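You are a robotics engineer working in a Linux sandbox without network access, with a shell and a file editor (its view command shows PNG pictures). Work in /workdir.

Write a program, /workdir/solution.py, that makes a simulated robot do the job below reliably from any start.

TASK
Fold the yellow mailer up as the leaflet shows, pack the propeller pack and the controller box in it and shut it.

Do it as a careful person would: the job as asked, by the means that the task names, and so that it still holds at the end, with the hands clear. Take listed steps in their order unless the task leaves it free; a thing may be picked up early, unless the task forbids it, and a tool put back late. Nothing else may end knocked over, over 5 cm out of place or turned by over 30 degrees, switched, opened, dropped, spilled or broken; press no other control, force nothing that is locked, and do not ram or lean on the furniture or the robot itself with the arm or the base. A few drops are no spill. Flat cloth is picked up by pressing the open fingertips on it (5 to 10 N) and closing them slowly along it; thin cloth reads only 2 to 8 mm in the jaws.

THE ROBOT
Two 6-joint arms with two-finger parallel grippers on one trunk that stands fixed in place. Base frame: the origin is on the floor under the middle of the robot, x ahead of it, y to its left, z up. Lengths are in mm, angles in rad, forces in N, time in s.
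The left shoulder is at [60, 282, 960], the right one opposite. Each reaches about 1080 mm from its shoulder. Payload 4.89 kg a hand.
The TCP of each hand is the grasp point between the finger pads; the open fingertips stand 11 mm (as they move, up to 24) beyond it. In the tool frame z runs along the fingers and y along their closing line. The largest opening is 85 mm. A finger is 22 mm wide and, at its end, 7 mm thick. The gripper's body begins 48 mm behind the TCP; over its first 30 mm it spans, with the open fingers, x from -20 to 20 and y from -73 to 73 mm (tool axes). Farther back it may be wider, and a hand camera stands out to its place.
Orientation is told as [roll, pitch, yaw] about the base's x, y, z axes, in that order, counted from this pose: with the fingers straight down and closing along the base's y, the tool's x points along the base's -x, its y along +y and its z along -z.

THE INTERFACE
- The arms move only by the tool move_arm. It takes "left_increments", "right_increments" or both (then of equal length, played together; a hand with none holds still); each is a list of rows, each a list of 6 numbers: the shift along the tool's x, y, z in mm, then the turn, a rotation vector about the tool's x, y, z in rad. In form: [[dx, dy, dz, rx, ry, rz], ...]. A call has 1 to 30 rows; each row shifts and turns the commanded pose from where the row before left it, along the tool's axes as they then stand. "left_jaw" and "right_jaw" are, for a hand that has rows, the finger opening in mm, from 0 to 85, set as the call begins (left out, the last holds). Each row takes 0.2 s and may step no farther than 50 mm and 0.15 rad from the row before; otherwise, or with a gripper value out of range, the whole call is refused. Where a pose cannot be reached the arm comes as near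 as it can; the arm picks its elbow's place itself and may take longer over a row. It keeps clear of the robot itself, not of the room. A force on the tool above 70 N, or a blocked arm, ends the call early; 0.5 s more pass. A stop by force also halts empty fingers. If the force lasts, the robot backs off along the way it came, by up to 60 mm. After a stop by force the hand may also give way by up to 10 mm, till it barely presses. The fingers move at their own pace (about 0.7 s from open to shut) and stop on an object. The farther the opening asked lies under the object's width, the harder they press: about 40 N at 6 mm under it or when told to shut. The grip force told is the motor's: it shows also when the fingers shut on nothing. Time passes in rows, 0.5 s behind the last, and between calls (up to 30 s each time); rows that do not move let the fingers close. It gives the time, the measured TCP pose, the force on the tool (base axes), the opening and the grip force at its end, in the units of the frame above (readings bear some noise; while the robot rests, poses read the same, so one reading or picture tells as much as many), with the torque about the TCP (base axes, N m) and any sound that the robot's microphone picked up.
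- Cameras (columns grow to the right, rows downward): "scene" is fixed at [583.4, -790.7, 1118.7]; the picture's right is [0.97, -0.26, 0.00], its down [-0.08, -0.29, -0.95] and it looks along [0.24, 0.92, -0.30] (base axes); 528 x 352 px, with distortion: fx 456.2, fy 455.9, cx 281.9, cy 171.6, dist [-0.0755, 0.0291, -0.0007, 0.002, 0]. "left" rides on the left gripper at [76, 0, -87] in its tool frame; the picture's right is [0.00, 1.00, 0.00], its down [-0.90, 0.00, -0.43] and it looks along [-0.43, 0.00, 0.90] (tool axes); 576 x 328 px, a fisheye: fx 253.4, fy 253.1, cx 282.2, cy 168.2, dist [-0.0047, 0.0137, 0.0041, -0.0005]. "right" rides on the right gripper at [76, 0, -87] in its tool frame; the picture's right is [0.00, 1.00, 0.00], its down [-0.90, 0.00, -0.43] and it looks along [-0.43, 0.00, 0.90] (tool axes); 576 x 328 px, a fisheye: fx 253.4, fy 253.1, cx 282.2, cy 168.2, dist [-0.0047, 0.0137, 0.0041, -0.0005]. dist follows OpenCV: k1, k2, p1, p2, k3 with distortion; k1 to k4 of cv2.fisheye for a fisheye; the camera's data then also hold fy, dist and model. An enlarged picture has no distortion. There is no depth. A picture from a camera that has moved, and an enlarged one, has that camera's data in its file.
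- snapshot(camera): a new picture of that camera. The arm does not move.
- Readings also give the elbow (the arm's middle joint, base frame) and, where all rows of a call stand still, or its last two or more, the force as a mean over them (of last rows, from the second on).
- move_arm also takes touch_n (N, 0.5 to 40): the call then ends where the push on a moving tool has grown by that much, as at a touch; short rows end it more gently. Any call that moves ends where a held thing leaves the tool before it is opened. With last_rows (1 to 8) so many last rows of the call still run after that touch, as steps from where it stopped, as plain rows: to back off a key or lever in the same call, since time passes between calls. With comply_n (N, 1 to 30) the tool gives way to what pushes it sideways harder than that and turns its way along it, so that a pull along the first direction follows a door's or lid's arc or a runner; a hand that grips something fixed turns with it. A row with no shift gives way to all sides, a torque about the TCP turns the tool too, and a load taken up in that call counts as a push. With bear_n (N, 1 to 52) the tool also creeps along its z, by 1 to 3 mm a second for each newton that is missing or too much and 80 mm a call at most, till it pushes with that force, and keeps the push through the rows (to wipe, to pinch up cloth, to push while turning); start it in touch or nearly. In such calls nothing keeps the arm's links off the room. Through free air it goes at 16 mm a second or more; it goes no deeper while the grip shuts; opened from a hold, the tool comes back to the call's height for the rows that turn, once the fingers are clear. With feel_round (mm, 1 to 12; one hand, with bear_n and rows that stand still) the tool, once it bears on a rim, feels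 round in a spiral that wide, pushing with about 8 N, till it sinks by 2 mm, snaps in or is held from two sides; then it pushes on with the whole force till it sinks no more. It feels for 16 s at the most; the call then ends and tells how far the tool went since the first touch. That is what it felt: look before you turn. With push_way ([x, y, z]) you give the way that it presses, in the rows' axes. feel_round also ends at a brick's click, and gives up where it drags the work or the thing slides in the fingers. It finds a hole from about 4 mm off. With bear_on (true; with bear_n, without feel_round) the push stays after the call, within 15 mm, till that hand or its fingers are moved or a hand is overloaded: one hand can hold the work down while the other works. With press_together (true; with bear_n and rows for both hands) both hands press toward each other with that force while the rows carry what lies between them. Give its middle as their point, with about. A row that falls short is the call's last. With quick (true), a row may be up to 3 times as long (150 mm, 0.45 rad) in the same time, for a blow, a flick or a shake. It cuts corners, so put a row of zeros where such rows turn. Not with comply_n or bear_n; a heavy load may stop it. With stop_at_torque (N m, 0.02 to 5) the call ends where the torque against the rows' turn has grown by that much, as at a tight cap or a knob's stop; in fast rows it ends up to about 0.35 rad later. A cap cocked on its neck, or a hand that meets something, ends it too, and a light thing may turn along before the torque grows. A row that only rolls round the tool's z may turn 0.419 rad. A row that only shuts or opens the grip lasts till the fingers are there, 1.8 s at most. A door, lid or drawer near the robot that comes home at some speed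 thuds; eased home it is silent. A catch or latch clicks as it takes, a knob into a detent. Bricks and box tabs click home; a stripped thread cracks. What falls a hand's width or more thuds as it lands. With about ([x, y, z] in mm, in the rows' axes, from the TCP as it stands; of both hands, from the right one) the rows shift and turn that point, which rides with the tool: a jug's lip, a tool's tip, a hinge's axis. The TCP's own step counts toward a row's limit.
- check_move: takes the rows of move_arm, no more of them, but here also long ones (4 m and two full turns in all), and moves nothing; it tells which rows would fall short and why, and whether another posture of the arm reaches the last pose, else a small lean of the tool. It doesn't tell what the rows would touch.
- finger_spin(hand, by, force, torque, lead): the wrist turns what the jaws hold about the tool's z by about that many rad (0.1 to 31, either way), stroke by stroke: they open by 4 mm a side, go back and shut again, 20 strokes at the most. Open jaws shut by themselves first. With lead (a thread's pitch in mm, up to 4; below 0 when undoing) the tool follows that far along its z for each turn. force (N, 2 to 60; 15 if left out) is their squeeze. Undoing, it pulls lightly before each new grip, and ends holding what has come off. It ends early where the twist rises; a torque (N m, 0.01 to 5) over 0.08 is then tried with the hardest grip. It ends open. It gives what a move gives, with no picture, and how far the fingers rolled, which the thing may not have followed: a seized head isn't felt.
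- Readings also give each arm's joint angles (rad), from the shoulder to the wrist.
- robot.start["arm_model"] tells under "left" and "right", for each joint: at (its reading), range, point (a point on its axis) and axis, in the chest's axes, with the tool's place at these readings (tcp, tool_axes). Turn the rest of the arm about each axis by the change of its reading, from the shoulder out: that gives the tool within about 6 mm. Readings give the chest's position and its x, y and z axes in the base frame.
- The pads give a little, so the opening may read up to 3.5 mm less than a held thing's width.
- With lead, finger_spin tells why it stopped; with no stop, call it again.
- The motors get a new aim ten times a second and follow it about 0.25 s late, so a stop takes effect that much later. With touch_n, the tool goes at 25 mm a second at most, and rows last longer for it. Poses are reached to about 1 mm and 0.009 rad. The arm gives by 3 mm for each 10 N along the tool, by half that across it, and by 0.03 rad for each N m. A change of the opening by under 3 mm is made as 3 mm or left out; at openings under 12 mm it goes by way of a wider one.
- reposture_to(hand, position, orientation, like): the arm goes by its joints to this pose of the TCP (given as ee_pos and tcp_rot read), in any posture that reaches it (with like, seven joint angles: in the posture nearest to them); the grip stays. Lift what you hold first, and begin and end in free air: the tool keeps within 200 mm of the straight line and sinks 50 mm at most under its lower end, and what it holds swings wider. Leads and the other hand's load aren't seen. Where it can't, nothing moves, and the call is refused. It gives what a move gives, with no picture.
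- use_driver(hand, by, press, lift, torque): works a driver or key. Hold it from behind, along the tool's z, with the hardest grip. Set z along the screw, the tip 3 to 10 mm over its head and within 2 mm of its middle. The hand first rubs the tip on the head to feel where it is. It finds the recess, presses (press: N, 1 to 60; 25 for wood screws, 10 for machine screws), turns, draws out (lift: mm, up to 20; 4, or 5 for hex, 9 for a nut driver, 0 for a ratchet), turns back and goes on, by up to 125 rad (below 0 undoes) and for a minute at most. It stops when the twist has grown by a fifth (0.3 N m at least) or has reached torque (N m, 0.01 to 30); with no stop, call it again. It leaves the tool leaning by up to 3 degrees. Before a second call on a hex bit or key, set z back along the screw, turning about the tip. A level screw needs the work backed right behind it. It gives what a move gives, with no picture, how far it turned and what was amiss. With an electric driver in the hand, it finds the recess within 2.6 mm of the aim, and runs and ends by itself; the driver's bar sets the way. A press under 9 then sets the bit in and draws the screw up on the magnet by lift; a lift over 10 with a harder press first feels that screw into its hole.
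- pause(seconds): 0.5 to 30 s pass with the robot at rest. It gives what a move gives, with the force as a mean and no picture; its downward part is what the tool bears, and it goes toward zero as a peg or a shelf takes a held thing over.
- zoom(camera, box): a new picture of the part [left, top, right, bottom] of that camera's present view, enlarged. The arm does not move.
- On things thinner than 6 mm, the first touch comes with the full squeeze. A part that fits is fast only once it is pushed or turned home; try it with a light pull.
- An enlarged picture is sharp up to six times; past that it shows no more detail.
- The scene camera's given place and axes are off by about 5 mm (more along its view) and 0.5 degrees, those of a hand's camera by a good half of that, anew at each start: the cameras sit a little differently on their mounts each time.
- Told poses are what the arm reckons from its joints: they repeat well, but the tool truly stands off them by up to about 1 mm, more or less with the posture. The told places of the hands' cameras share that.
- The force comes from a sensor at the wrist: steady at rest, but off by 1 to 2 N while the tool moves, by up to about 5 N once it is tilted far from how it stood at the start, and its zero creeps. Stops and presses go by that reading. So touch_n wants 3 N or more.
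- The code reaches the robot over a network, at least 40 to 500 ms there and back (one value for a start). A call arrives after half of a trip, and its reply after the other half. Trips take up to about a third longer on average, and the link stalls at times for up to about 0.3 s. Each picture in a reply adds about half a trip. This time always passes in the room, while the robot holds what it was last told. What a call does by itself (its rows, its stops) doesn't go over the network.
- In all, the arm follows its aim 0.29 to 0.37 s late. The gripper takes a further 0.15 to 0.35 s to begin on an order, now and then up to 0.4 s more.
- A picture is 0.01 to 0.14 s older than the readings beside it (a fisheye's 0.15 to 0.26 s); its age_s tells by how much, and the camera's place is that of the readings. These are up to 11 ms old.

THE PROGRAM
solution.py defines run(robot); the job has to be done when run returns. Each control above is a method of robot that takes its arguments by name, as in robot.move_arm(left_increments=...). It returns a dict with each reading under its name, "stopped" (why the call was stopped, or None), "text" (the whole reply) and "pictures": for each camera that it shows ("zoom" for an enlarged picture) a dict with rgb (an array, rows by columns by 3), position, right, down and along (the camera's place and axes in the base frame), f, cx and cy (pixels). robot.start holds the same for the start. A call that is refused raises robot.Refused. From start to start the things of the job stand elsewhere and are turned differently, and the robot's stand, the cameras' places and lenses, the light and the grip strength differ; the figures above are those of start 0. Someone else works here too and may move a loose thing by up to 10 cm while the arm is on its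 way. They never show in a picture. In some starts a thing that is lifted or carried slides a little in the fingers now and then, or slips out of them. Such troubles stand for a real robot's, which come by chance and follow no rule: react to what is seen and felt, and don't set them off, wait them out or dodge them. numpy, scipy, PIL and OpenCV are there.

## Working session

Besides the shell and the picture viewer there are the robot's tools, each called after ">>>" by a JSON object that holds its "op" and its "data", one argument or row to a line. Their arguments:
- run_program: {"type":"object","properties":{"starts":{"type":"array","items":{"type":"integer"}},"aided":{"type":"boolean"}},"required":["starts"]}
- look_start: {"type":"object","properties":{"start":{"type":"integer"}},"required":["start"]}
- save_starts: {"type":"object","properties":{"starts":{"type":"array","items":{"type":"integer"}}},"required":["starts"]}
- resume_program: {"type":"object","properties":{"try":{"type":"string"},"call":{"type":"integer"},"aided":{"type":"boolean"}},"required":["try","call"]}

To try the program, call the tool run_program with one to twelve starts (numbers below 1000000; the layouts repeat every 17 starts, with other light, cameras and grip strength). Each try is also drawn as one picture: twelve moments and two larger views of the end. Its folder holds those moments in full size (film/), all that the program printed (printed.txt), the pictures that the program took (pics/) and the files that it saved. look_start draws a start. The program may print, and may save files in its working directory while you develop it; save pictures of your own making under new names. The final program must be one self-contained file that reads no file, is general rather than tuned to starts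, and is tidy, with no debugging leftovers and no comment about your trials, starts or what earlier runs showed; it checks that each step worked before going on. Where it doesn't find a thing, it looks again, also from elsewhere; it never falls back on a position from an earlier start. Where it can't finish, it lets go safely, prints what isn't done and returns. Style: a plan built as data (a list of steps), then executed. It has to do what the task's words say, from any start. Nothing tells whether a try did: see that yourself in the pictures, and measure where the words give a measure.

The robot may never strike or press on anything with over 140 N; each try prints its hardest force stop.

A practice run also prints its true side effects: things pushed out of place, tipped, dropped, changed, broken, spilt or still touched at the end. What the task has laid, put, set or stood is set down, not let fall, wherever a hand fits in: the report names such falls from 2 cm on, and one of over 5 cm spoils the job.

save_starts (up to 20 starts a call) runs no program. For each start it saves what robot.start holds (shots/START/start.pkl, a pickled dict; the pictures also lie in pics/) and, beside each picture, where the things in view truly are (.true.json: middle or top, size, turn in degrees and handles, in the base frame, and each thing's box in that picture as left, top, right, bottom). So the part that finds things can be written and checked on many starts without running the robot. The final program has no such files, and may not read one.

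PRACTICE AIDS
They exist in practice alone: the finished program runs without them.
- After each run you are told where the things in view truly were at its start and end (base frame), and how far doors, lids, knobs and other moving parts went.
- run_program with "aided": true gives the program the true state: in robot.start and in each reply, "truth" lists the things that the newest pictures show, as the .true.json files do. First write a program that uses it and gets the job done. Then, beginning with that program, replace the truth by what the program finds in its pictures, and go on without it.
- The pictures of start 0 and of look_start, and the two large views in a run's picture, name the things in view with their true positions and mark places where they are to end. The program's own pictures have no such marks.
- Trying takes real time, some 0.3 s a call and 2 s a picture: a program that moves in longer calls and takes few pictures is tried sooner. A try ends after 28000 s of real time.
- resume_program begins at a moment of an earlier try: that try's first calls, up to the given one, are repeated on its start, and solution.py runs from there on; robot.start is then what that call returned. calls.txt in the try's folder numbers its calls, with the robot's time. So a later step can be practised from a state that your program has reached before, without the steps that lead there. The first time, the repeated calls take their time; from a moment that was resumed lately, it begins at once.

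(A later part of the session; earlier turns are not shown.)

>>> {"op": "run_program", "data": {
  "starts": [2],
  "aided": true
}}

```text
start 2: the program ran to its end; ended at 14 s after 13 calls; force stops 0; side effects: none; picture: runs/002_start2/film.png
truly, at the start (base frame, mm): yellow mailer middle [797.0, -49.0, 752.0], turned -2.0 degrees; propeller pack middle [732.0, 334.0, 758.0], turned -6.0 degrees; yellow mailer inside top [798.0, -45.0, 753.0], turned -2.0 degrees; controller box middle [862.0, -325.0, 759.0], turned -41.0 degrees; red plug middle [651.0, -452.0, 757.0], turned 0.0 degrees; yellow plug middle [715.0, -460.0, 756.0], turned 0.0 degrees; yellow mailer left lid wing middle [704.0, 119.0, 752.0], turned to -0.0 degrees (shut 90.0, open 0.0); yellow mailer left back ear middle [693.0, 37.0, 752.0], turned to -0.0 degrees (shut 90.0, open 0.0); yellow mailer tuck flap middle [807.0, 193.0, 752.0], turned to 0.0 degrees (shut 90.0, open 0.0); yellow mailer lid middle [804.0, 115.0, 752.0], turned to 0.0 degrees (shut 90.0, open 0.0); yellow mailer left front ear middle [687.0, -126.0, 752.0], turned to -0.0 degrees (shut 90.0, open 0.0); yellow mailer left inner wall middle [609.0, -41.0, 752.0], turned to -0.0 degrees (shut 90.0, open 0.0); yellow mailer left wall top middle [643.0, -43.0, 752.0], turned to -0.0 degrees (shut 90.0, open 0.0); yellow mailer back wall middle [801.0, 34.0, 752.0], turned to -0.1 degrees (shut 90.0, open 0.0); yellow mailer front wall middle [794.0, -132.0, 752.0], turned to -0.0 degrees (shut 90.0, open 0.0); yellow mailer left outer wall middle [678.0, -44.0, 752.0], turned to -0.0 degrees (shut 90.0, open 0.0)
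truly, at the end (base frame, mm): yellow mailer middle [797.0, -49.0, 752.0], turned -2.0 degrees; propeller pack middle [732.0, 334.0, 758.0], turned -6.0 degrees; yellow mailer inside top [798.0, -45.0, 753.0], turned -2.0 degrees; controller box middle [862.0, -325.0, 759.0], turned -41.0 degrees; yellow mailer front wall middle [794.0, -132.0, 752.0], turned to -0.0 degrees (shut 90.0, open 0.0); yellow mailer back wall middle [801.0, 34.0, 752.0], turned to -0.1 degrees (shut 90.0, open 0.0); yellow mailer right outer wall middle [917.0, -54.0, 752.0], turned to -0.0 degrees (shut 90.0, open 0.0); yellow mailer left outer wall middle [678.0, -44.0, 752.0], turned to -0.0 degrees (shut 90.0, open 0.0); yellow mailer right front ear middle [902.0, -135.0, 752.0], turned to -0.0 degrees (shut 90.0, open 0.0); yellow mailer right back ear middle [908.0, 28.0, 752.0], turned to -0.0 degrees (shut 90.0, open 0.0); yellow mailer left front ear middle [687.0, -126.0, 752.0], turned to -0.0 degrees (shut 90.0, open 0.0); yellow mailer left back ear middle [693.0, 37.0, 752.0], turned to -0.0 degrees (shut 90.0, open 0.0); yellow mailer right wall top middle [952.0, -55.0, 752.0], turned to -0.0 degrees (shut 90.0, open 0.0); yellow mailer left wall top middle [643.0, -43.0, 752.0], turned to -0.0 degrees (shut 90.0, open 0.0); yellow mailer lid middle [804.0, 115.0, 752.0], turned to 0.0 degrees (shut 90.0, open 0.0); yellow mailer right inner wall middle [986.0, -56.0, 752.0], turned to -0.0 degrees (shut 90.0, open 0.0)
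truly, parts that move: yellow mailer left lid wing turns from 90 (shut) to 0 (open) degrees: -0 at the start, -0 to -0 on the way, -0 at the end; yellow mailer left back ear turns from 90 (shut) to 0 (open) degrees: -0 at the start, -0 to -0 on the way, -0 at the end; yellow mailer tuck flap turns from 90 (shut) to 0 (open) degrees: 0 at the start, 0 to 0 on the way, 0 at the end; yellow mailer lid turns from 90 (shut) to 0 (open) degrees: 0 at the start, 0 to 0 on the way, 0 at the end; yellow mailer left front ear turns from 90 (shut) to 0 (open) degrees: -0 at the start, -0 to -0 on the way, -0 at the end; yellow mailer left inner wall turns from 90 (shut) to 0 (open) degrees: -0 at the start, -0 to -0 on the way, -0 at the end; yellow mailer left wall top turns from 90 (shut) to 0 (open) degrees: -0 at the start, -0 to -0 on the way, -0 at the end; yellow mailer back wall turns from 90 (shut) to 0 (open) degrees: -0.1 at the start, -0.1 to -0.1 on the way, -0.1 at the end
.1, -0.3]
left_mean force: [-0.24, 0.41, -0.35]
left_wrist_torque: [0.0, 0.02, 0.01]
left_grip_width: 85.3
left_gripper_force: 0.1
left_joint angles: [-0.332, -0.016, 0.0, 1.696, 1.679, 1.571, -0.326]
left_elbow: [56.1, 411.0, 1385.0]
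right_ee_pos: [662.5, -361.6, 1057.1]
right_tcp_rot: [-0.002, 0.0, 0.001]
right_force: [0.2, -1.1, 0.8]
right_mean force: [-0.16, -0.95, 0.65]
right_wrist_torque: [0.18, 0.03, -0.02]
right_grip_width: 85.3
right_gripper_force: 0.2
right_joint angles: [-0.126, 0.25, 0.0, 1.508, 1.759, 1.573, -0.127]
right_elbow: [164.9, -426.1, 1372.1]
left joints allow a turn about the tool's z of: [2.618, -3.316]
chest position: [0.0, 0.0, 960.2]
chest axes: [[1.0, 0.0, 0.0], [0.0, 1.0, 0.0], [0.0, 0.0, 1.0]]
[]
t: 5.8
left_ee_pos: [560.2, 449.9, 1099.7]
left_tcp_rot: [-0.002, 0.002, 0.003]
left_force: [-0.5, -0.1, -0.6]
left_mean force: [-0.27, -0.2, -0.51]
left_wrist_torque: [0.01, -0.08, 0.01]
left_grip_width: 85.3
left_gripper_force: 0.1
left_joint angles: [-0.33, -0.016, 0.0, 1.696, 1.679, 1.571, -0.326]
left_elbow: [56.1, 411.0, 1385.0]
right_ee_pos: [800.1, -49.8, 1000.0]
right_tcp_rot: [-0.003, -0.899, -0.199]
right_force: [1.3, -1.5, 2.5]
right_mean force: [1.4, -1.53, 3.01]
right_wrist_torque: [0.26, 0.39, 0.29]
right_grip_width: 85.3
right_gripper_force: 0.1
right_joint angles: [0.438, 0.695, 0.0, 1.433, 2.916, 2.058, 0.433]
right_elbow: [303.1, -298.0, 1287.1]
right joints allow a turn about the tool's z of: [2.618, -3.491]
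chest position: [0.0, 0.0, 960.2]
chest axes: [[1.0, 0.0001, 0.0], [-0.0001, 1.0, 0.0], [0.0, 0.0, 1.0]]
[]
t: 9.7
left_ee_pos: [560.4, 450.1, 1099.5]
left_tcp_rot: [-0.002, 0.002, 0.003]
left_force: [0.1, -0.5, -0.4]
left_wrist_torque: [0.07, 0.0, 0.01]
left_grip_width: 85.3
left_gripper_force: 0.0
left_joint angles: [-0.332, -0.016, 0.0, 1.696, 1.681, 1.571, -0.326]
left_elbow: [56.1, 411.0, 1385.0]
right_ee_pos: [800.1, -49.8, 999.6]
right_tcp_rot: [-0.014, 0.192, -0.036]
right_force: [-0.8, 0.0, 0.1]
right_wrist_torque: [-0.01, -0.12, -0.03]
right_grip_width: 85.3
right_gripper_force: 0.0
right_joint angles: [0.286, 1.162, 0.0, 0.079, 1.054, 1.524, 0.318]
right_elbow: [432.1, -302.9, 1129.0]
right hand out of reach, approached as far as the arm can: row 9 (row 9: joint 3 at its end (1 is at the shoulder); short by 1.0 mm and 0.105 rad)
right joints allow a turn about the tool's z of: [2.618, -3.316]
chest position: [0.2, 0.0, 960.2]
chest axes: [[1.0, 0.0, -0.0002], [0.0, 1.0, 0.0], [0.0002, 0.0, 1.0]]
[]
```

```bash
cd /workdir; ls -R runs/002_start2; cat runs/002_start2/calls.txt; head -5 runs/002_start2/printed.txt
```

```text
runs/002_start2:
calls.txt
film
film.png
pics
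printed.txt
solution.py
truth.pkl

runs/002_start2/film:
00_0s.png
01_0s.png
02_6s.png
03_6s.png
04_6s.png
05_6s.png
06_11s.png
07_11s.png
08_11s.png
09_11s.png
10_14s.png
11_14s.png

runs/002_start2/pics:
000_left.json
000_left.png
000_right.json
000_right.png
000_scene.json
000_scene.png
004_right.json
004_right.png
005_zoom.json
005_zoom.png
007_right.json
007_right.png
008_zoom.json
008_zoom.png
009_zoom.json
009_zoom.png
011_zoom.json
011_zoom.png
012_zoom.json
012_zoom.png
013_zoom.json
013_zoom.png
014_zoom.json
014_zoom.png
015_zoom.json
015_zoom.png
1 2.6 s move_arm
2 5.8 s move_arm
3 6.2 s snapshot
4 6.7 s zoom
5 9.7 s move_arm
6 10.1 s snapshot
7 10.6 s zoom
8 11.1 s zoom
9 11.6 s zoom
10 12.1 s zoom
11 12.6 s zoom
12 13.1 s zoom
13 13.7 s zoom
['Refused', 'start']
t: 2.6
left_ee_pos: [560.1, 450.2, 1099.7]
left_tcp_rot: [-0.002, 0.002, 0.005]
left_force: [0.2, 0.1, -0.3]
```

View /workdir/runs/002_start2/film.png

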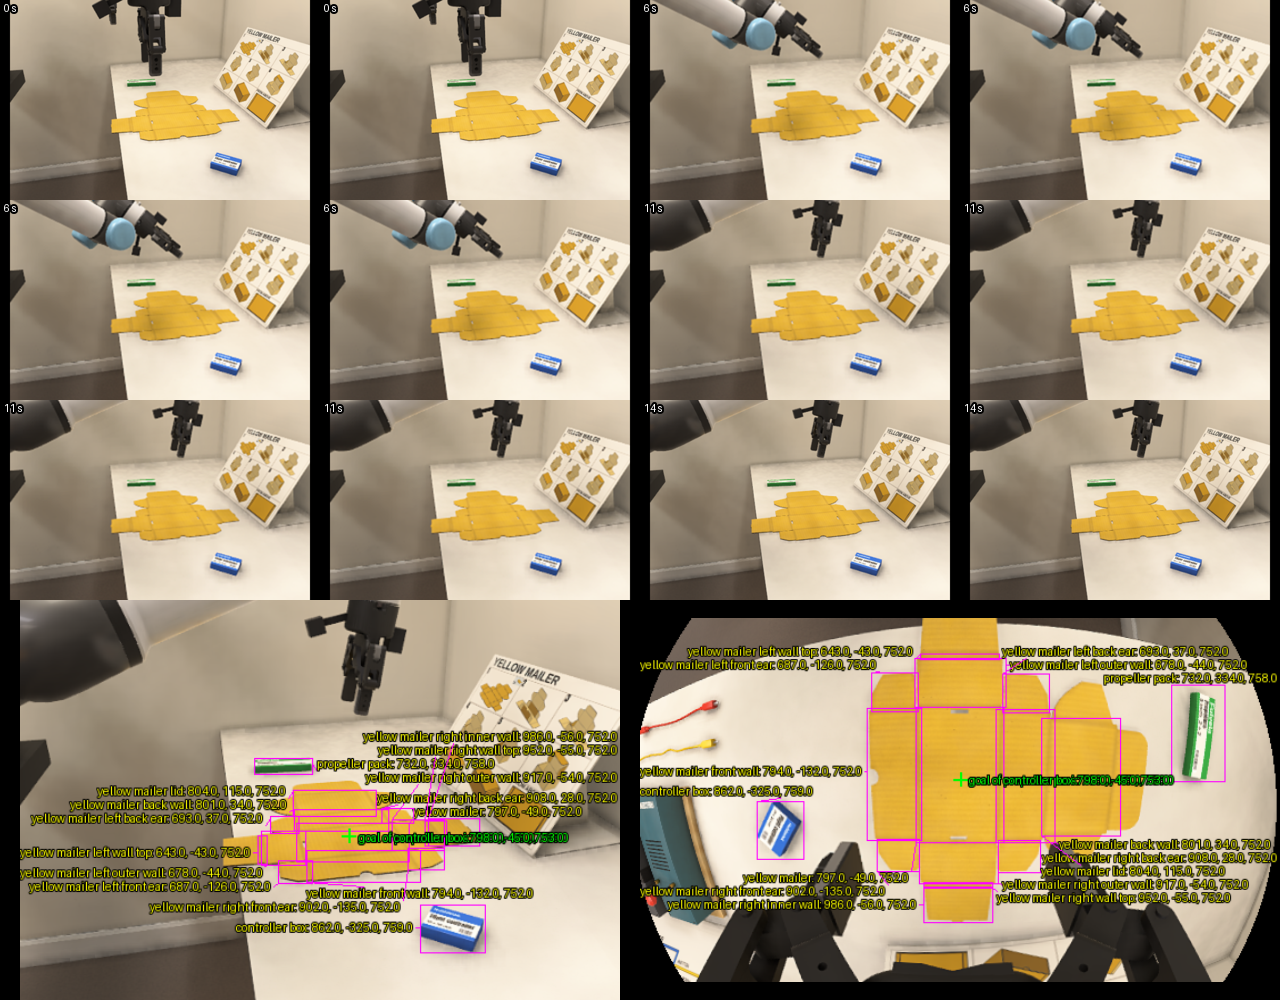

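View /workdir/runs/002_start2/pics/005_zoom.png

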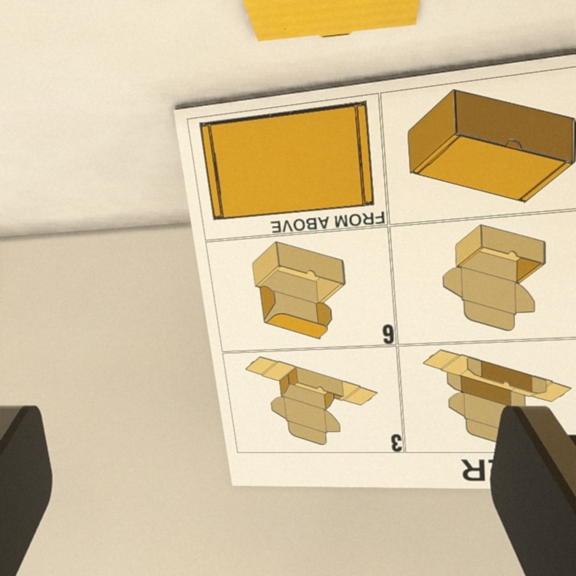

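View /workdir/runs/002_start2/pics/004_right.png

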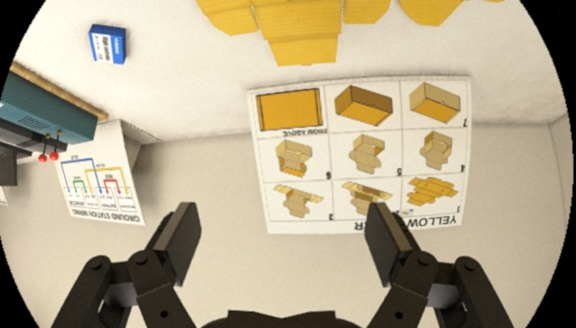

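View /workdir/runs/002_start2/pics/008_zoom.png

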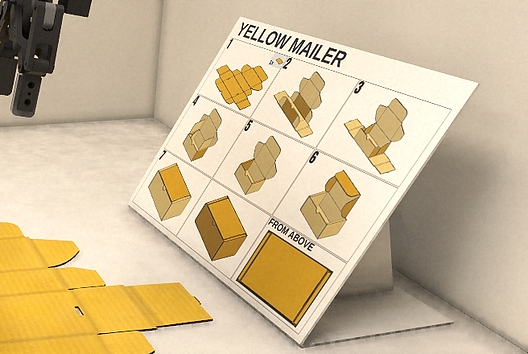

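```bash
cd /workdir; cat > dev/lib0.py <<'E'
import numpy as np, pickle
from scipy.spatial.transform import Rotation as Ro
R0=np.diag([-1.,1,-1])
def Rof(rpy): return Ro.from_euler('xyz',rpy).as_matrix()@R0
def mk(robot):
    st=robot.start
    pose={h:(np.array(st[h+'_ee_pos']),Rof(st[h+'_tcp_rot'])) for h in ('left','right')}
    def go(h,p,R,**k):
        p0,Ra=pose[h]; p=np.array(p,float)
        rv=Ro.from_matrix(Ra.T@R).as_rotvec()
        n=int(max(1,np.ceil(np.linalg.norm(p-p0)/40),np.ceil(np.linalg.norm(rv)/0.14)))
        rows=[];Rc=Ra
        for i in range(n):
            rows.append(list(Rc.T@(p-p0)/n)+list(rv/n)); Rc=Rc@Ro.from_rotvec(rv/n).as_matrix()
        rows+= [[0]*6]*2
        r=getattr(robot,'move_arm')(**{h+'_increments':rows},**k)
        pose[h]=(p,R); print(r['t'],r['stopped'],r[h+'_ee_pos'],r[h+'_tcp_rot'])
        return r
    return go
E
cat dev/lib0.py > solution.py; cat >> solution.py <<'E'
def run(robot):
    go=mk(robot)
    go('left',[560,450,1100],Rof([0,0,0]))
    go('right',[830,20,1050],Rof([0,-0.75,0]))
    robot.snapshot(camera='right')
    for b in ([180,40,290,130],[260,40,370,130],[340,40,450,130],[180,100,290,200],[260,100,370,200],[340,100,450,200]):
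        robot.zoom(camera='right',box=b)
    go('right',[720,-45,950],Rof([0,0.0,0]))
    robot.snapshot(camera='right')
    go('right',[660,-45,900],Rof([0,0.0,0]))
    robot.snapshot(camera='right')
    robot.zoom(camera='right',box=[188,20,388,220])
E
```

```text
(no output)
```

>>> {"op": "run_program", "data": {
  "starts": [2]
}}

```text
start 2: the program ran to its end; ended at 16 s after 14 calls; force stops 0; side effects: none; picture: runs/003_start2/film.png
truly, at the start (base frame, mm): yellow mailer middle [797.0, -49.0, 752.0], turned -2.0 degrees; propeller pack middle [732.0, 334.0, 758.0], turned -6.0 degrees; yellow mailer inside top [798.0, -45.0, 753.0], turned -2.0 degrees; controller box middle [862.0, -325.0, 759.0], turned -41.0 degrees; red plug middle [651.0, -452.0, 757.0], turned 0.0 degrees; yellow plug middle [715.0, -460.0, 756.0], turned 0.0 degrees; yellow mailer left lid wing middle [704.0, 119.0, 752.0], turned to -0.0 degrees (shut 90.0, open 0.0); yellow mailer left back ear middle [693.0, 37.0, 752.0], turned to -0.0 degrees (shut 90.0, open 0.0); yellow mailer tuck flap middle [807.0, 193.0, 752.0], turned to 0.0 degrees (shut 90.0, open 0.0); yellow mailer lid middle [804.0, 115.0, 752.0], turned to 0.0 degrees (shut 90.0, open 0.0); yellow mailer left front ear middle [687.0, -126.0, 752.0], turned to -0.0 degrees (shut 90.0, open 0.0); yellow mailer left inner wall middle [609.0, -41.0, 752.0], turned to -0.0 degrees (shut 90.0, open 0.0); yellow mailer left wall top middle [643.0, -43.0, 752.0], turned to -0.0 degrees (shut 90.0, open 0.0); yellow mailer back wall middle [801.0, 34.0, 752.0], turned to -0.1 degrees (shut 90.0, open 0.0); yellow mailer front wall middle [794.0, -132.0, 752.0], turned to -0.0 degrees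 (shut 90.0, open 0.0); yellow mailer left outer wall middle [678.0, -44.0, 752.0], turned to -0.0 degrees (shut 90.0, open 0.0)
truly, at the end (base frame, mm): yellow mailer middle [797.0, -49.0, 752.0], turned -2.0 degrees; propeller pack middle [732.0, 334.0, 758.0], turned -6.0 degrees; yellow mailer inside top [798.0, -45.0, 753.0], turned -2.0 degrees; controller box middle [862.0, -325.0, 759.0], turned -41.0 degrees; yellow mailer left outer wall middle [678.0, -44.0, 752.0], turned to -0.0 degrees (shut 90.0, open 0.0); yellow mailer left wall top middle [643.0, -43.0, 752.0], turned to -0.0 degrees (shut 90.0, open 0.0); yellow mailer left inner wall middle [609.0, -41.0, 752.0], turned to -0.0 degrees (shut 90.0, open 0.0); yellow mailer left front ear middle [687.0, -126.0, 752.0], turned to -0.0 degrees (shut 90.0, open 0.0); yellow mailer left back ear middle [693.0, 37.0, 752.0], turned to -0.0 degrees (shut 90.0, open 0.0); yellow mailer front wall middle [794.0, -132.0, 752.0], turned to -0.0 degrees (shut 90.0, open 0.0); yellow mailer back wall middle [801.0, 34.0, 752.0], turned to -0.1 degrees (shut 90.0, open 0.0); yellow mailer left lid wing middle [704.0, 119.0, 752.0], turned to -0.0 degrees (shut 90.0, open 0.0); yellow mailer lid middle [804.0, 115.0, 752.0], turned to 0.0 degrees (shut 90.0, open 0.0); yellow mailer right outer wall middle [917.0, -54.0, 752.0], turned to -0.0 degrees (shut 90.0, open 0.0); yellow mailer right front ear middle [902.0, -135.0, 752.0], turned to -0.0 degrees (shut 90.0, open 0.0); yellow mailer right back ear middle [908.0, 28.0, 752.0], turned to -0.0 degrees (shut 90.0, open 0.0)
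truly, parts that move: yellow mailer left lid wing turns from 90 (shut) to 0 (open) degrees: -0 at the start, -0 to -0 on the way, -0 at the end; yellow mailer left back ear turns from 90 (shut) to 0 (open) degrees: -0 at the start, -0 to -0 on the way, -0 at the end; yellow mailer tuck flap turns from 90 (shut) to 0 (open) degrees: 0 at the start, 0 to 0 on the way, 0 at the end; yellow mailer lid turns from 90 (shut) to 0 (open) degrees: 0 at the start, 0 to 0 on the way, 0 at the end; yellow mailer left front ear turns from 90 (shut) to 0 (open) degrees: -0 at the start, -0 to -0 on the way, -0 at the end; yellow mailer left inner wall turns from 90 (shut) to 0 (open) degrees: -0 at the start, -0 to -0 on the way, -0 at the end; yellow mailer left wall top turns from 90 (shut) to 0 (open) degrees: -0 at the start, -0 to -0 on the way, -0 at the end; yellow mailer back wall turns from 90 (shut) to 0 (open) degrees: -0.1 at the start, -0.1 to -0.1 on the way, -0.1 at the end
2.6 None [560.5, 450.0, 1099.8] [-0.002, 0.002, 0.005]
6.2 None [830.1, 20.7, 1050.2] [0.004, -0.747, -0.005]
12.3 None [720.1, -44.5, 949.8] [-0.002, -0.002, -0.003]
14.7 None [660.2, -44.4, 899.5] [-0.002, -0.003, -0.003]
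```

```bash
cd /workdir; ls runs/003_start2/pics/*.png; python3 -c "
from PIL import Image
import glob
f=sorted(glob.glob('runs/003_start2/pics/*zoom.png'))[:6]
ims=[Image.open(x).rotate(180) for x in f]
print([i.size for i in ims])
o=Image.new('RGB',(576*3,1000))
for k,i in enumerate(ims): o.paste(i,((2-k%3)*576,(1-k//3)*524))
o.save('/tmp/m.png')
"
```

```text
runs/003_start2/pics/000_left.png
runs/003_start2/pics/000_right.png
runs/003_start2/pics/000_scene.png
runs/003_start2/pics/004_right.png
runs/003_start2/pics/005_zoom.png
runs/003_start2/pics/006_zoom.png
runs/003_start2/pics/007_zoom.png
runs/003_start2/pics/008_zoom.png
runs/003_start2/pics/009_zoom.png
runs/003_start2/pics/010_zoom.png
runs/003_start2/pics/013_right.png
runs/003_start2/pics/015_right.png
runs/003_start2/pics/016_zoom.png
[(576, 576), (576, 576), (576, 576), (576, 576), (576, 576), (576, 576)]
```

View /tmp/m.png

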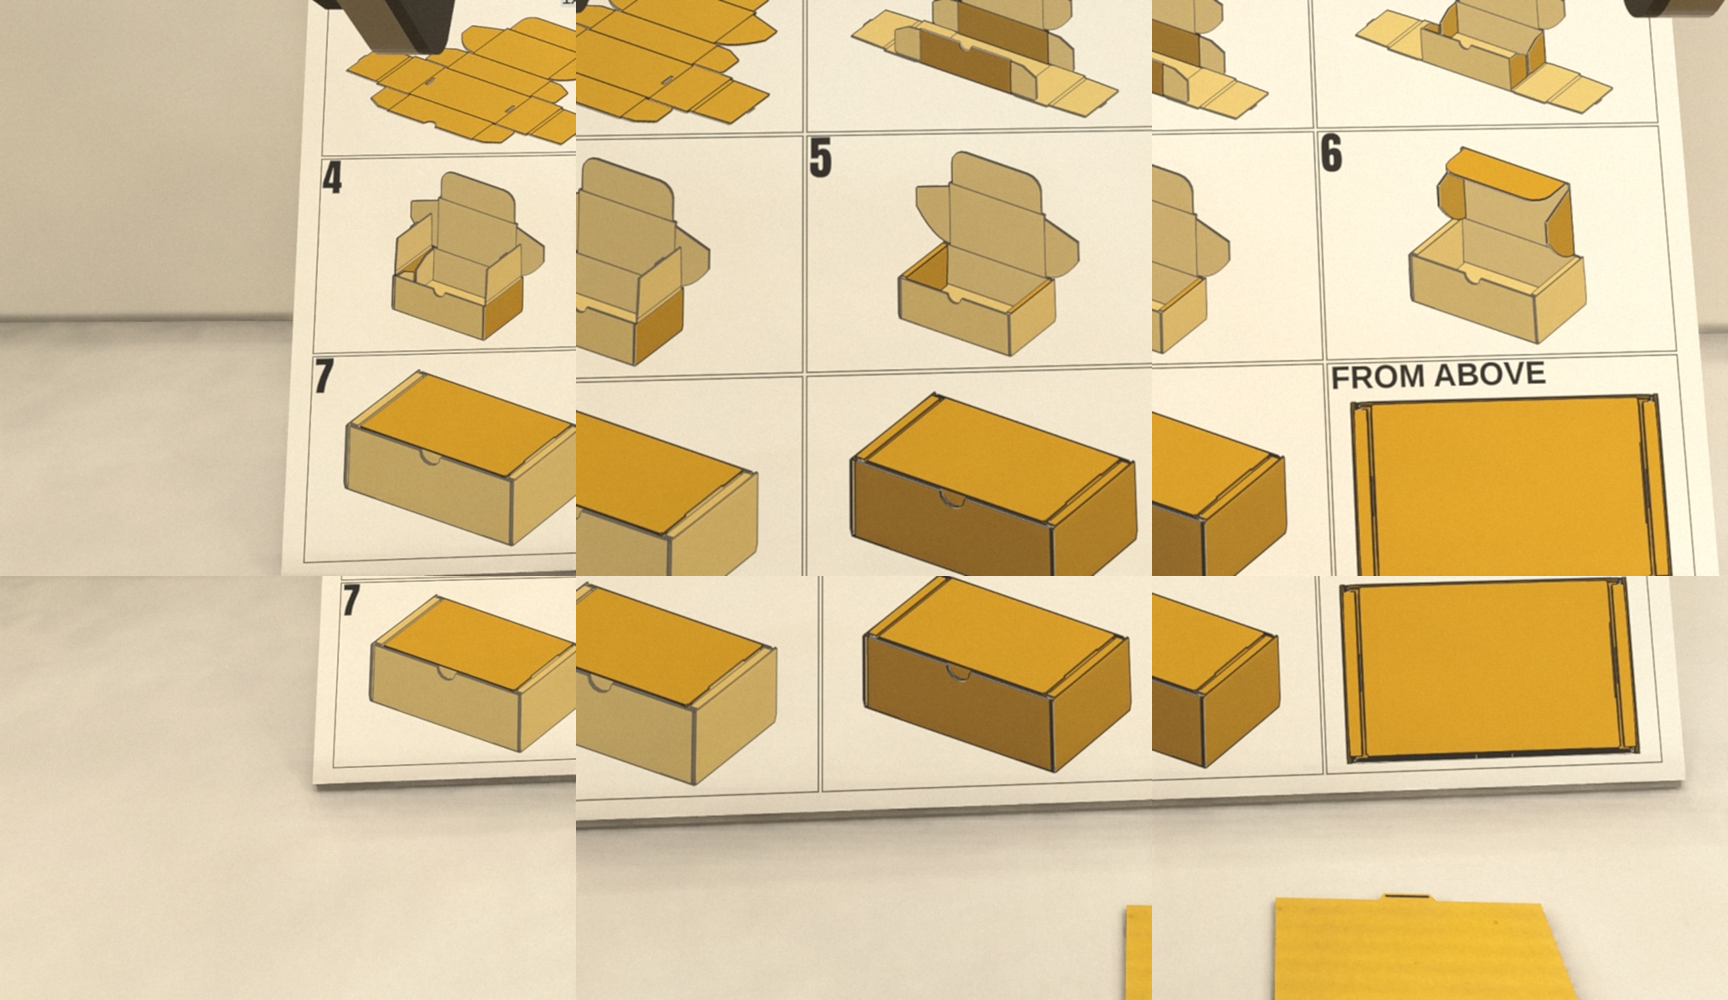

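```bash
cd /workdir; cat > dev/vis.py <<'E'
import numpy as np, json, cv2
from PIL import Image
def load(path):
    c=json.load(open(path.replace('.png','.json'))); c['rgb']=np.array(Image.open(path).convert('RGB'))
    return c
def proj(c,P):
    P=np.asarray(P,float); d=P-np.array(c['position'])
    x=d@np.array(c['right']); y=d@np.array(c['down']); z=d@np.array(c['along'])
    f=c['f']; fy=c.get('fy',f); k=c.get('dist'); m=c.get('model')
    if m=='fisheye':
        r=np.hypot(x,y)+1e-9; th=np.arctan2(r,z); t2=th*th
        s=th*(1+t2*(k[0]+t2*(k[1]+t2*(k[2]+t2*k[3]))))/r
        return np.stack([c['cx']+f*x*s,c['cy']+fy*y*s],-1)
    a=x/z;b=y/z
    if m=='radial':
        r2=a*a+b*b; g=1+r2*(k[0]+r2*(k[1]+r2*k[4]))
        a,b=a*g+2*k[2]*a*b+k[3]*(r2+2*a*a), b*g+k[2]*(r2+2*b*b)+2*k[3]*a*b
    return np.stack([c['cx']+f*a,c['cy']+fy*b],-1)
def ortho(c,cen,yaw,ur,vr,z,s):
    u=np.arange(ur[0],ur[1],1/s); v=np.arange(vr[1],vr[0],-1/s)
    U,V=np.meshgrid(u,v); ca,sa=np.cos(yaw),np.sin(yaw)
    P=np.stack([cen[0]+ca*U-sa*V,cen[1]+sa*U+ca*V,np.full_like(U,z)],-1)
    q=proj(c,P).astype(np.float32)
    return cv2.remap(c['rgb'],q[...,0],q[...,1],cv2.INTER_CUBIC)
def grid(im,ur,vr,s,step=20):
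    im=im.copy()
    for u in range(int(np.ceil(ur[0]/step))*step,ur[1],step):
        x=int((u-ur[0])*s); cv2.line(im,(x,0),(x,10),(0,0,255),1); cv2.putText(im,str(u),(x-10,22),0,0.35,(0,0,255),1)
        for v in range(int(np.ceil(vr[0]/step))*step,vr[1],step):
            cv2.circle(im,(x,int((vr[1]-v)*s)),1,(0,0,255),-1)
    for v in range(int(np.ceil(vr[0]/step))*step,vr[1],step):
        y=int((vr[1]-v)*s); cv2.line(im,(0,y),(10,y),(0,0,255),1); cv2.putText(im,str(v),(12,y+4),0,0.35,(0,0,255),1)
    return im
E
python3 -c "
import sys; sys.path.insert(0,'dev')
from vis import *
c=load('runs/003_start2/pics/013_right.png')
ur=(-240,240);vr=(-140,290)
Image.fromarray(grid(ortho(c,(797,-49),np.radians(-2.3),ur,vr,753,2.8),ur,vr,2.8)).save('/tmp/m.png')
import pickle
T={}
for i in [2]:
  for cc in ['scene','left','right']:
    for t in json.load(open(f'shots/{i}/pics/000_{cc}.true.json'))['things']: T[t['name']]=t
acc={}
for i in range(17):
  T={}
  for cc in ['scene','left','right']:
    for t in json.load(open(f'shots/{i}/pics/000_{cc}.true.json'))['things']: T[t['name']]=t
  m=T['yellow mailer']; a=np.radians(m['yaw']); R=np.array([[np.cos(a),np.sin(a),0],[-np.sin(a),np.cos(a),0],[0,0,1]]); o=np.array(m['centre']); o[2]=750
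  for n,t in T.items():
    if 'mailer' in n:
      for k in ['centre','pivot','handles','axis','top']:
        if k in t:
          v=np.array(t[k]).ravel()[:3]
          acc.setdefault((n,k),[]).append(R@(v-(0 if k=='axis' else o)))
for k in sorted(acc): print(k,len(acc[k]),np.round(np.mean(acc[k],0),1),np.round(np.std(acc[k],0),1))
"
```

```text
('yellow mailer', 'centre') 17 [0.  0.  1.8] [0.  0.  0.4]
('yellow mailer back wall', 'axis') 4 [ 1. -0.  0.] [0. 0. 0.]
('yellow mailer back wall', 'centre') 4 [ 0.7 83.3  1.8] [0.4 0.2 0.4]
('yellow mailer back wall', 'pivot') 4 [ 0.5 51.7  1.8] [0.4 0.3 0.4]
('yellow mailer front wall', 'axis') 13 [-1.  0.  0.] [0. 0. 0.]
('yellow mailer front wall', 'centre') 13 [  0.2 -82.7   1.7] [0.5 0.3 0.5]
('yellow mailer front wall', 'pivot') 13 [ -0.  -51.5   1.7] [0.4 0.4 0.5]
('yellow mailer inside', 'top') 17 [0.2 4.  3. ] [0.4 0.3 0. ]
('yellow mailer left back ear', 'axis') 14 [-0.  1.  0.] [0. 0. 0.]
('yellow mailer left back ear', 'centre') 14 [-107.5   81.6    1.6] [0.7 0.5 0.5]
('yellow mailer left back ear', 'handles') 14 [-124.3   77.8    1.6] [0.6 0.6 0.5]
('yellow mailer left back ear', 'pivot') 14 [-84.8  83.7   1.6] [0.7 0.5 0.5]
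('yellow mailer left front ear', 'axis') 14 [-0.  1.  0.] [0. 0. 0.]
('yellow mailer left front ear', 'centre') 14 [-107.5  -81.6    1.7] [0.5 0.5 0.5]
('yellow mailer left front ear', 'handles') 14 [-124.3  -77.7    1.7] [0.5 0.6 0.5]
('yellow mailer left front ear', 'pivot') 14 [-84.9 -83.9   1.7] [0.5 0.4 0.5]
('yellow mailer left inner wall', 'axis') 16 [-0.  1.  0.] [0. 0. 0.]
('yellow mailer left inner wall', 'centre') 16 [-1.887e+02  1.000e-01  1.700e+00] [0.5 0.8 0.5]
('yellow mailer left inner wall', 'handles') 16 [-2.123e+02  1.000e-01  1.700e+00] [0.4 0.9 0.5]
('yellow mailer left inner wall', 'pivot') 16 [-158.2    0.     1.7] [0.5 0.5 0.5]
('yellow mailer left lid wing', 'axis') 8 [0. 1. 0.] [0. 0. 0.]
('yellow mailer left lid wing', 'centre') 8 [-99.8 164.5   1.9] [0.6 0.5 0.3]
('yellow mailer left lid wing', 'handles') 8 [-122.6  174.3    1.9] [0.9 0.5 0.3]
('yellow mailer left lid wing', 'pivot') 8 [-76.6 162.8   1.9] [0.8 0.4 0.3]
('yellow mailer left outer wall', 'axis') 16 [-0.  1.  0.] [0. 0. 0.]
('yellow mailer left outer wall', 'centre') 16 [-1.198e+02  1.000e-01  1.700e+00] [0.4 0.6 0.5]
('yellow mailer left outer wall', 'pivot') 16 [-88.3   0.1   1.8] [0.3 0.4 0.4]
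('yellow mailer left wall top', 'axis') 16 [-0.  1.  0.] [0. 0. 0.]
('yellow mailer left wall top', 'centre') 16 [-154.7   -0.     1.7] [0.5 0.7 0.5]
('yellow mailer left wall top', 'pivot') 16 [-151.2   -0.     1.7] [0.4 0.7 0.5]
('yellow mailer lid', 'axis') 5 [ 1. -0.  0.] [0. 0. 0.]
('yellow mailer lid', 'centre') 5 [  0.7 164.5   1.8] [0.6 0.5 0.4]
('yellow mailer lid', 'pivot') 5 [  0.6 114.3   1.8] [0.3 0.3 0.4]
('yellow mailer right back ear', 'axis') 5 [-0. -1.  0.] [0. 0. 0.]
('yellow mailer right back ear', 'centre') 5 [107.7  81.1   1.6] [0.8 1.1 0.5]
('yellow mailer right back ear', 'handles') 5 [124.7  77.7   1.6] [0.9 1.1 0.5]
('yellow mailer right back ear', 'pivot') 5 [85.  83.4  1.6] [0.6 0.6 0.5]
('yellow mailer right front ear', 'axis') 12 [ 0. -1.  0.] [0. 0. 0.]
('yellow mailer right front ear', 'centre') 12 [107.6 -81.6   1.7] [0.4 0.7 0.5]
('yellow mailer right front ear', 'handles') 12 [124.5 -77.8   1.7] [0.5 0.6 0.5]
('yellow mailer right front ear', 'pivot') 12 [ 85.  -83.8   1.7] [0.6 0.5 0.5]
('yellow mailer right inner wall', 'axis') 9 [ 0. -1.  0.] [0. 0. 0.]
('yellow mailer right inner wall', 'centre') 9 [189.    0.    1.6] [0.4 1.1 0.5]
('yellow mailer right inner wall', 'handles') 9 [212.2   0.    1.6] [0.2 1.1 0.5]
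('yellow mailer right inner wall', 'pivot') 9 [ 1.582e+02 -1.000e-01  1.600e+00] [0.3 1.1 0.5]
('yellow mailer right lid wing', 'axis') 4 [-0. -1.  0.] [0. 0. 0.]
('yellow mailer right lid wing', 'centre') 4 [101.2 163.7   2. ] [0.3 0.7 0. ]
('yellow mailer right lid wing', 'handles') 4 [123.9 173.4   2. ] [0.2 0.7 0. ]
('yellow mailer right lid wing', 'pivot') 4 [ 77.9 162.2   2. ] [0.3 0.3 0. ]
('yellow mailer right outer wall', 'axis') 10 [ 0. -1.  0.] [0. 0. 0.]
('yellow mailer right outer wall', 'centre') 10 [ 1.2e+02 -1.0e-01  1.6e+00] [0.4 0.6 0.5]
('yellow mailer right outer wall', 'pivot') 10 [88.3 -0.   1.6] [0.3 0.6 0.5]
('yellow mailer right wall top', 'axis') 10 [ 0. -1.  0.] [0. 0. 0.]
('yellow mailer right wall top', 'centre') 10 [154.8  -0.    1.6] [0.3 0.8 0.5]
('yellow mailer right wall top', 'pivot') 10 [151.2   0.2   1.6] [0.4 0.9 0.5]
('yellow mailer tuck flap', 'axis') 4 [ 1. -0.  0.] [0. 0. 0.]
('yellow mailer tuck flap', 'centre') 4 [  0.9 241.8   1.5] [0.7 0.5 0.5]
('yellow mailer tuck flap', 'handles') 4 [  1.1 262.    1. ] [0.8 0.4 0. ]
('yellow mailer tuck flap', 'pivot') 4 [  0.8 214.1   1.5] [0.9 0.4 0.5]
```

View /tmp/m.png

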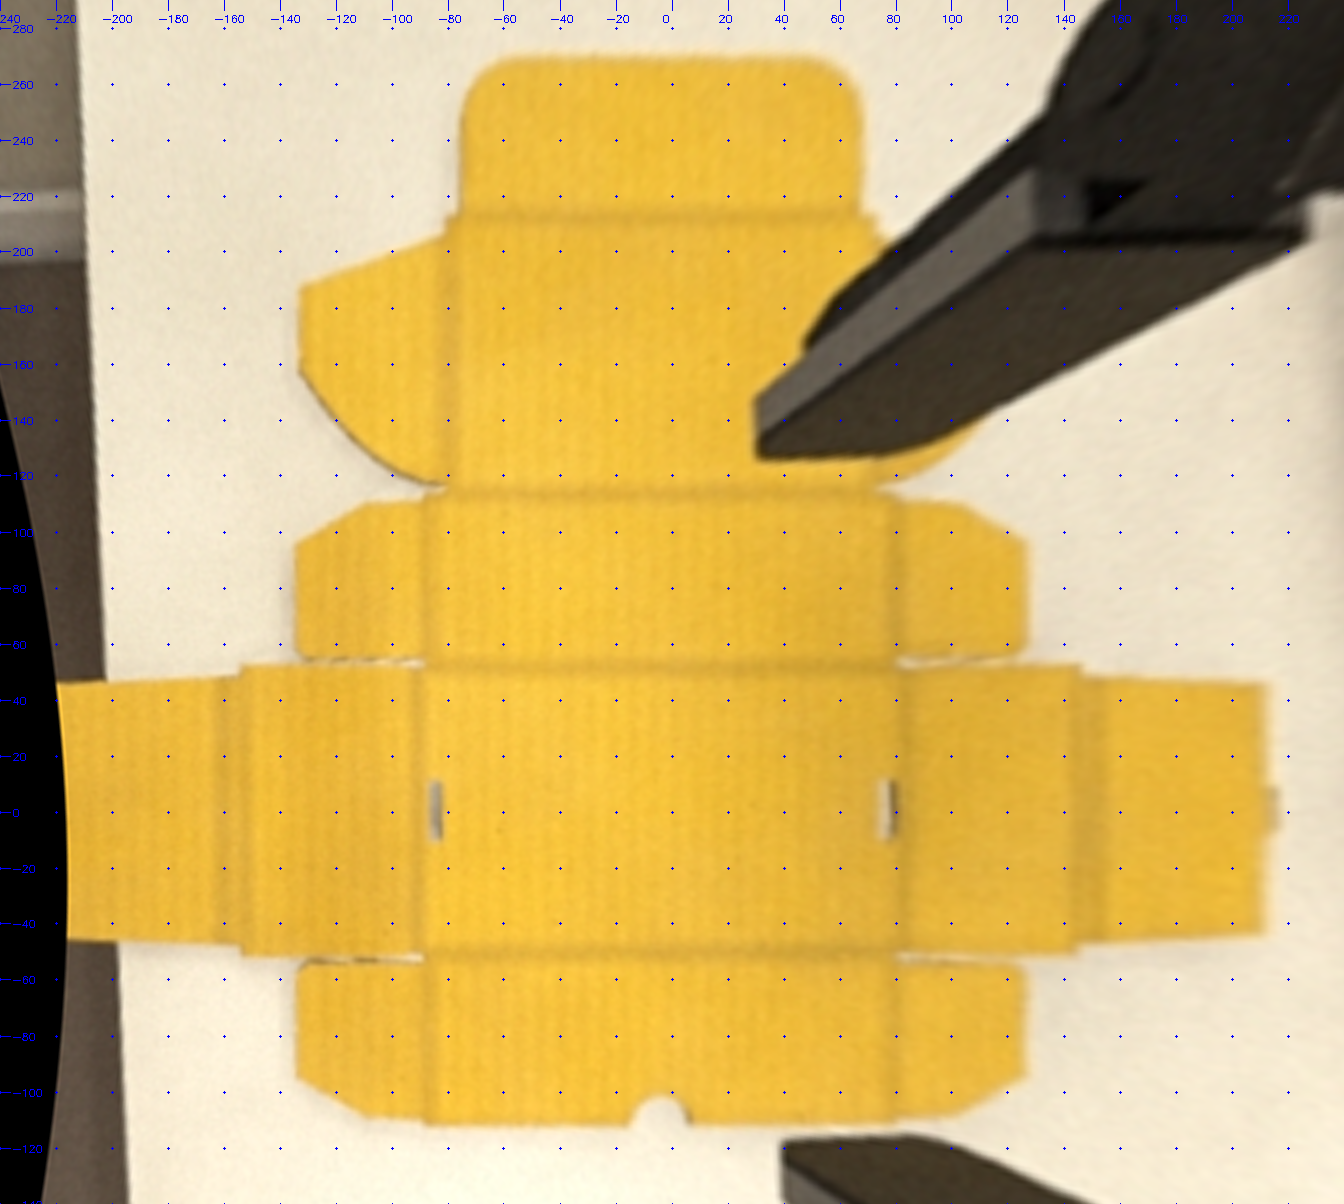

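```bash
cd /workdir; cat > dev/lib1.py <<'E'
import numpy as np, pickle
from scipy.spatial.transform import Rotation as Ro
np.set_printoptions(precision=1,suppress=True,linewidth=200)
R0=np.diag([-1.,1,-1])
D=np.pi/180
def Rof(rpy): return Ro.from_euler('xyz',rpy).as_matrix()@R0
def rot(axis,a): 
    axis=np.array(axis,float); return Ro.from_rotvec(axis/np.linalg.norm(axis)*a).as_matrix()
X,Y,Z=np.eye(3)
class Bot:
    def __init__(s,robot):
        s.r=robot; s.last=robot.start; s.pose={}
        for h in ('left','right'): s.sync(h)
    def meas(s,h): return np.array(s.last[h+'_ee_pos']),Rof(s.last[h+'_tcp_rot'])
    def sync(s,h): s.pose[h]=s.meas(h)
    def interp(s,a,way,step,turn):
        out=[]
        for b in way:
            rv=Ro.from_matrix(a[1].T@b[1]).as_rotvec()
            n=int(max(1,np.ceil(np.linalg.norm(b[0]-a[0])/step),np.ceil(np.linalg.norm(rv)/turn)))
            for i in range(1,n+1): out.append((a[0]+(b[0]-a[0])*i/n,a[1]@Ro.from_rotvec(rv*i/n).as_matrix()))
            a=b
        return out
    def go(s,step=40,turn=0.14,rest=1,tag='',**k):
        ways={h:k.pop(h) for h in ('left','right') if h in k}
        P={h:s.interp(s.pose[h],[(np.array(p,float),R) for p,R in w],step,turn) for h,w in ways.items()}
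        n=max(len(v) for v in P.values())+rest
        for h in P: P[h]+= [P[h][-1] if P[h] else s.pose[h]]*(n-len(P[h]))
        for i in range(0,n,30):
            a={}
            for h in P:
                rows=[]
                for p,R in P[h][i:i+30]:
                    p0,Ra=s.pose[h]
                    rows.append([float(x) for x in list(Ra.T@(p-p0))+list(Ro.from_matrix(Ra.T@R).as_rotvec())]); s.pose[h]=(p,R)
                a[h+'_increments']=rows
            s.last=r=s.r.move_arm(**a,**k)
            extra=[l for l in r['text'].split('\n') if not l.startswith(('t:','left_','right_','chest')) and 'joints allow' not in l]
            print(tag,'t',r['t'],r['stopped'],extra)
            for h in P: print('   ',h,'err',s.meas(h)[0]-s.pose[h][0],'pos',s.meas(h)[0],'F',r[h+'_force'],r.get(h+'_mean force'),'w',r[h+'_grip_width'])
            if r['stopped'] or 'bear_n' in k:
                for h in P: s.sync(h)
            if r['stopped']: break
        return r
    def truth(s,cam='scene'):
        r=s.r.snapshot(camera=cam)
        T=r.get('truth'); 
        if isinstance(T,dict): T=T.get('things',T)
        print('   TRUTH',[(t['name'].replace('yellow mailer ',''),t['now']) for t in T if 'now' in t],[(t['centre'],t['yaw'],t['tilt']) for t in T if t['name']=='yellow mailer'])
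        return T
E
cat dev/lib1.py > solution.py; cat >> solution.py <<'E'
def run(robot):
    b=Bot(robot)
    print(type(robot.start['truth']))
    o=np.array([797,-49,750.]); B=rot(Z,-2.3*D)
    W=lambda u,v,z:o+B@np.array([u,v,z],float)
    RL=B@rot(X,-25*D)@rot(Z,-90*D)@R0
    RR=B@rot(Z,90*D)@R0
    tip=lambda p,R:(p-24*R[:,2],R)
    b.go(left=[tip(W(-30,30,120),RL)],right=[tip(W(-30,-150,120),RR)],left_jaw=0,right_jaw=0)
    b.go(left=[tip(W(-30,30,15),RL)],right=[tip(W(-30,-150,15),RR)])
    b.go(right=[tip(W(-30,-150,-10),RR)],touch_n=4,step=2,tag='touch table')
    b.go(right=[b.pose['right']],rest=3)
    p=b.pose['right'][0]
    b.go(right=[(p-Z*2,RR)],rest=3,tag='down2')
    b.go(right=[b.pose['right']],rest=3)
    b.go(right=[b.pose['right']],rest=3)
    b.go(right=[(p+Z*3,RR)],rest=3,tag='up3')
    b.go(left=[tip(W(-30,30,-10),RL)],touch_n=4,step=2,tag='touch floor')
    b.go(left=[b.pose['left']],rest=5,bear_n=20,bear_on=True,tag='bear')
    b.truth()
    robot.zoom(camera='scene',box=[200,130,380,270])
    robot.snapshot(camera='right')
E
```

```text
(no output)
```

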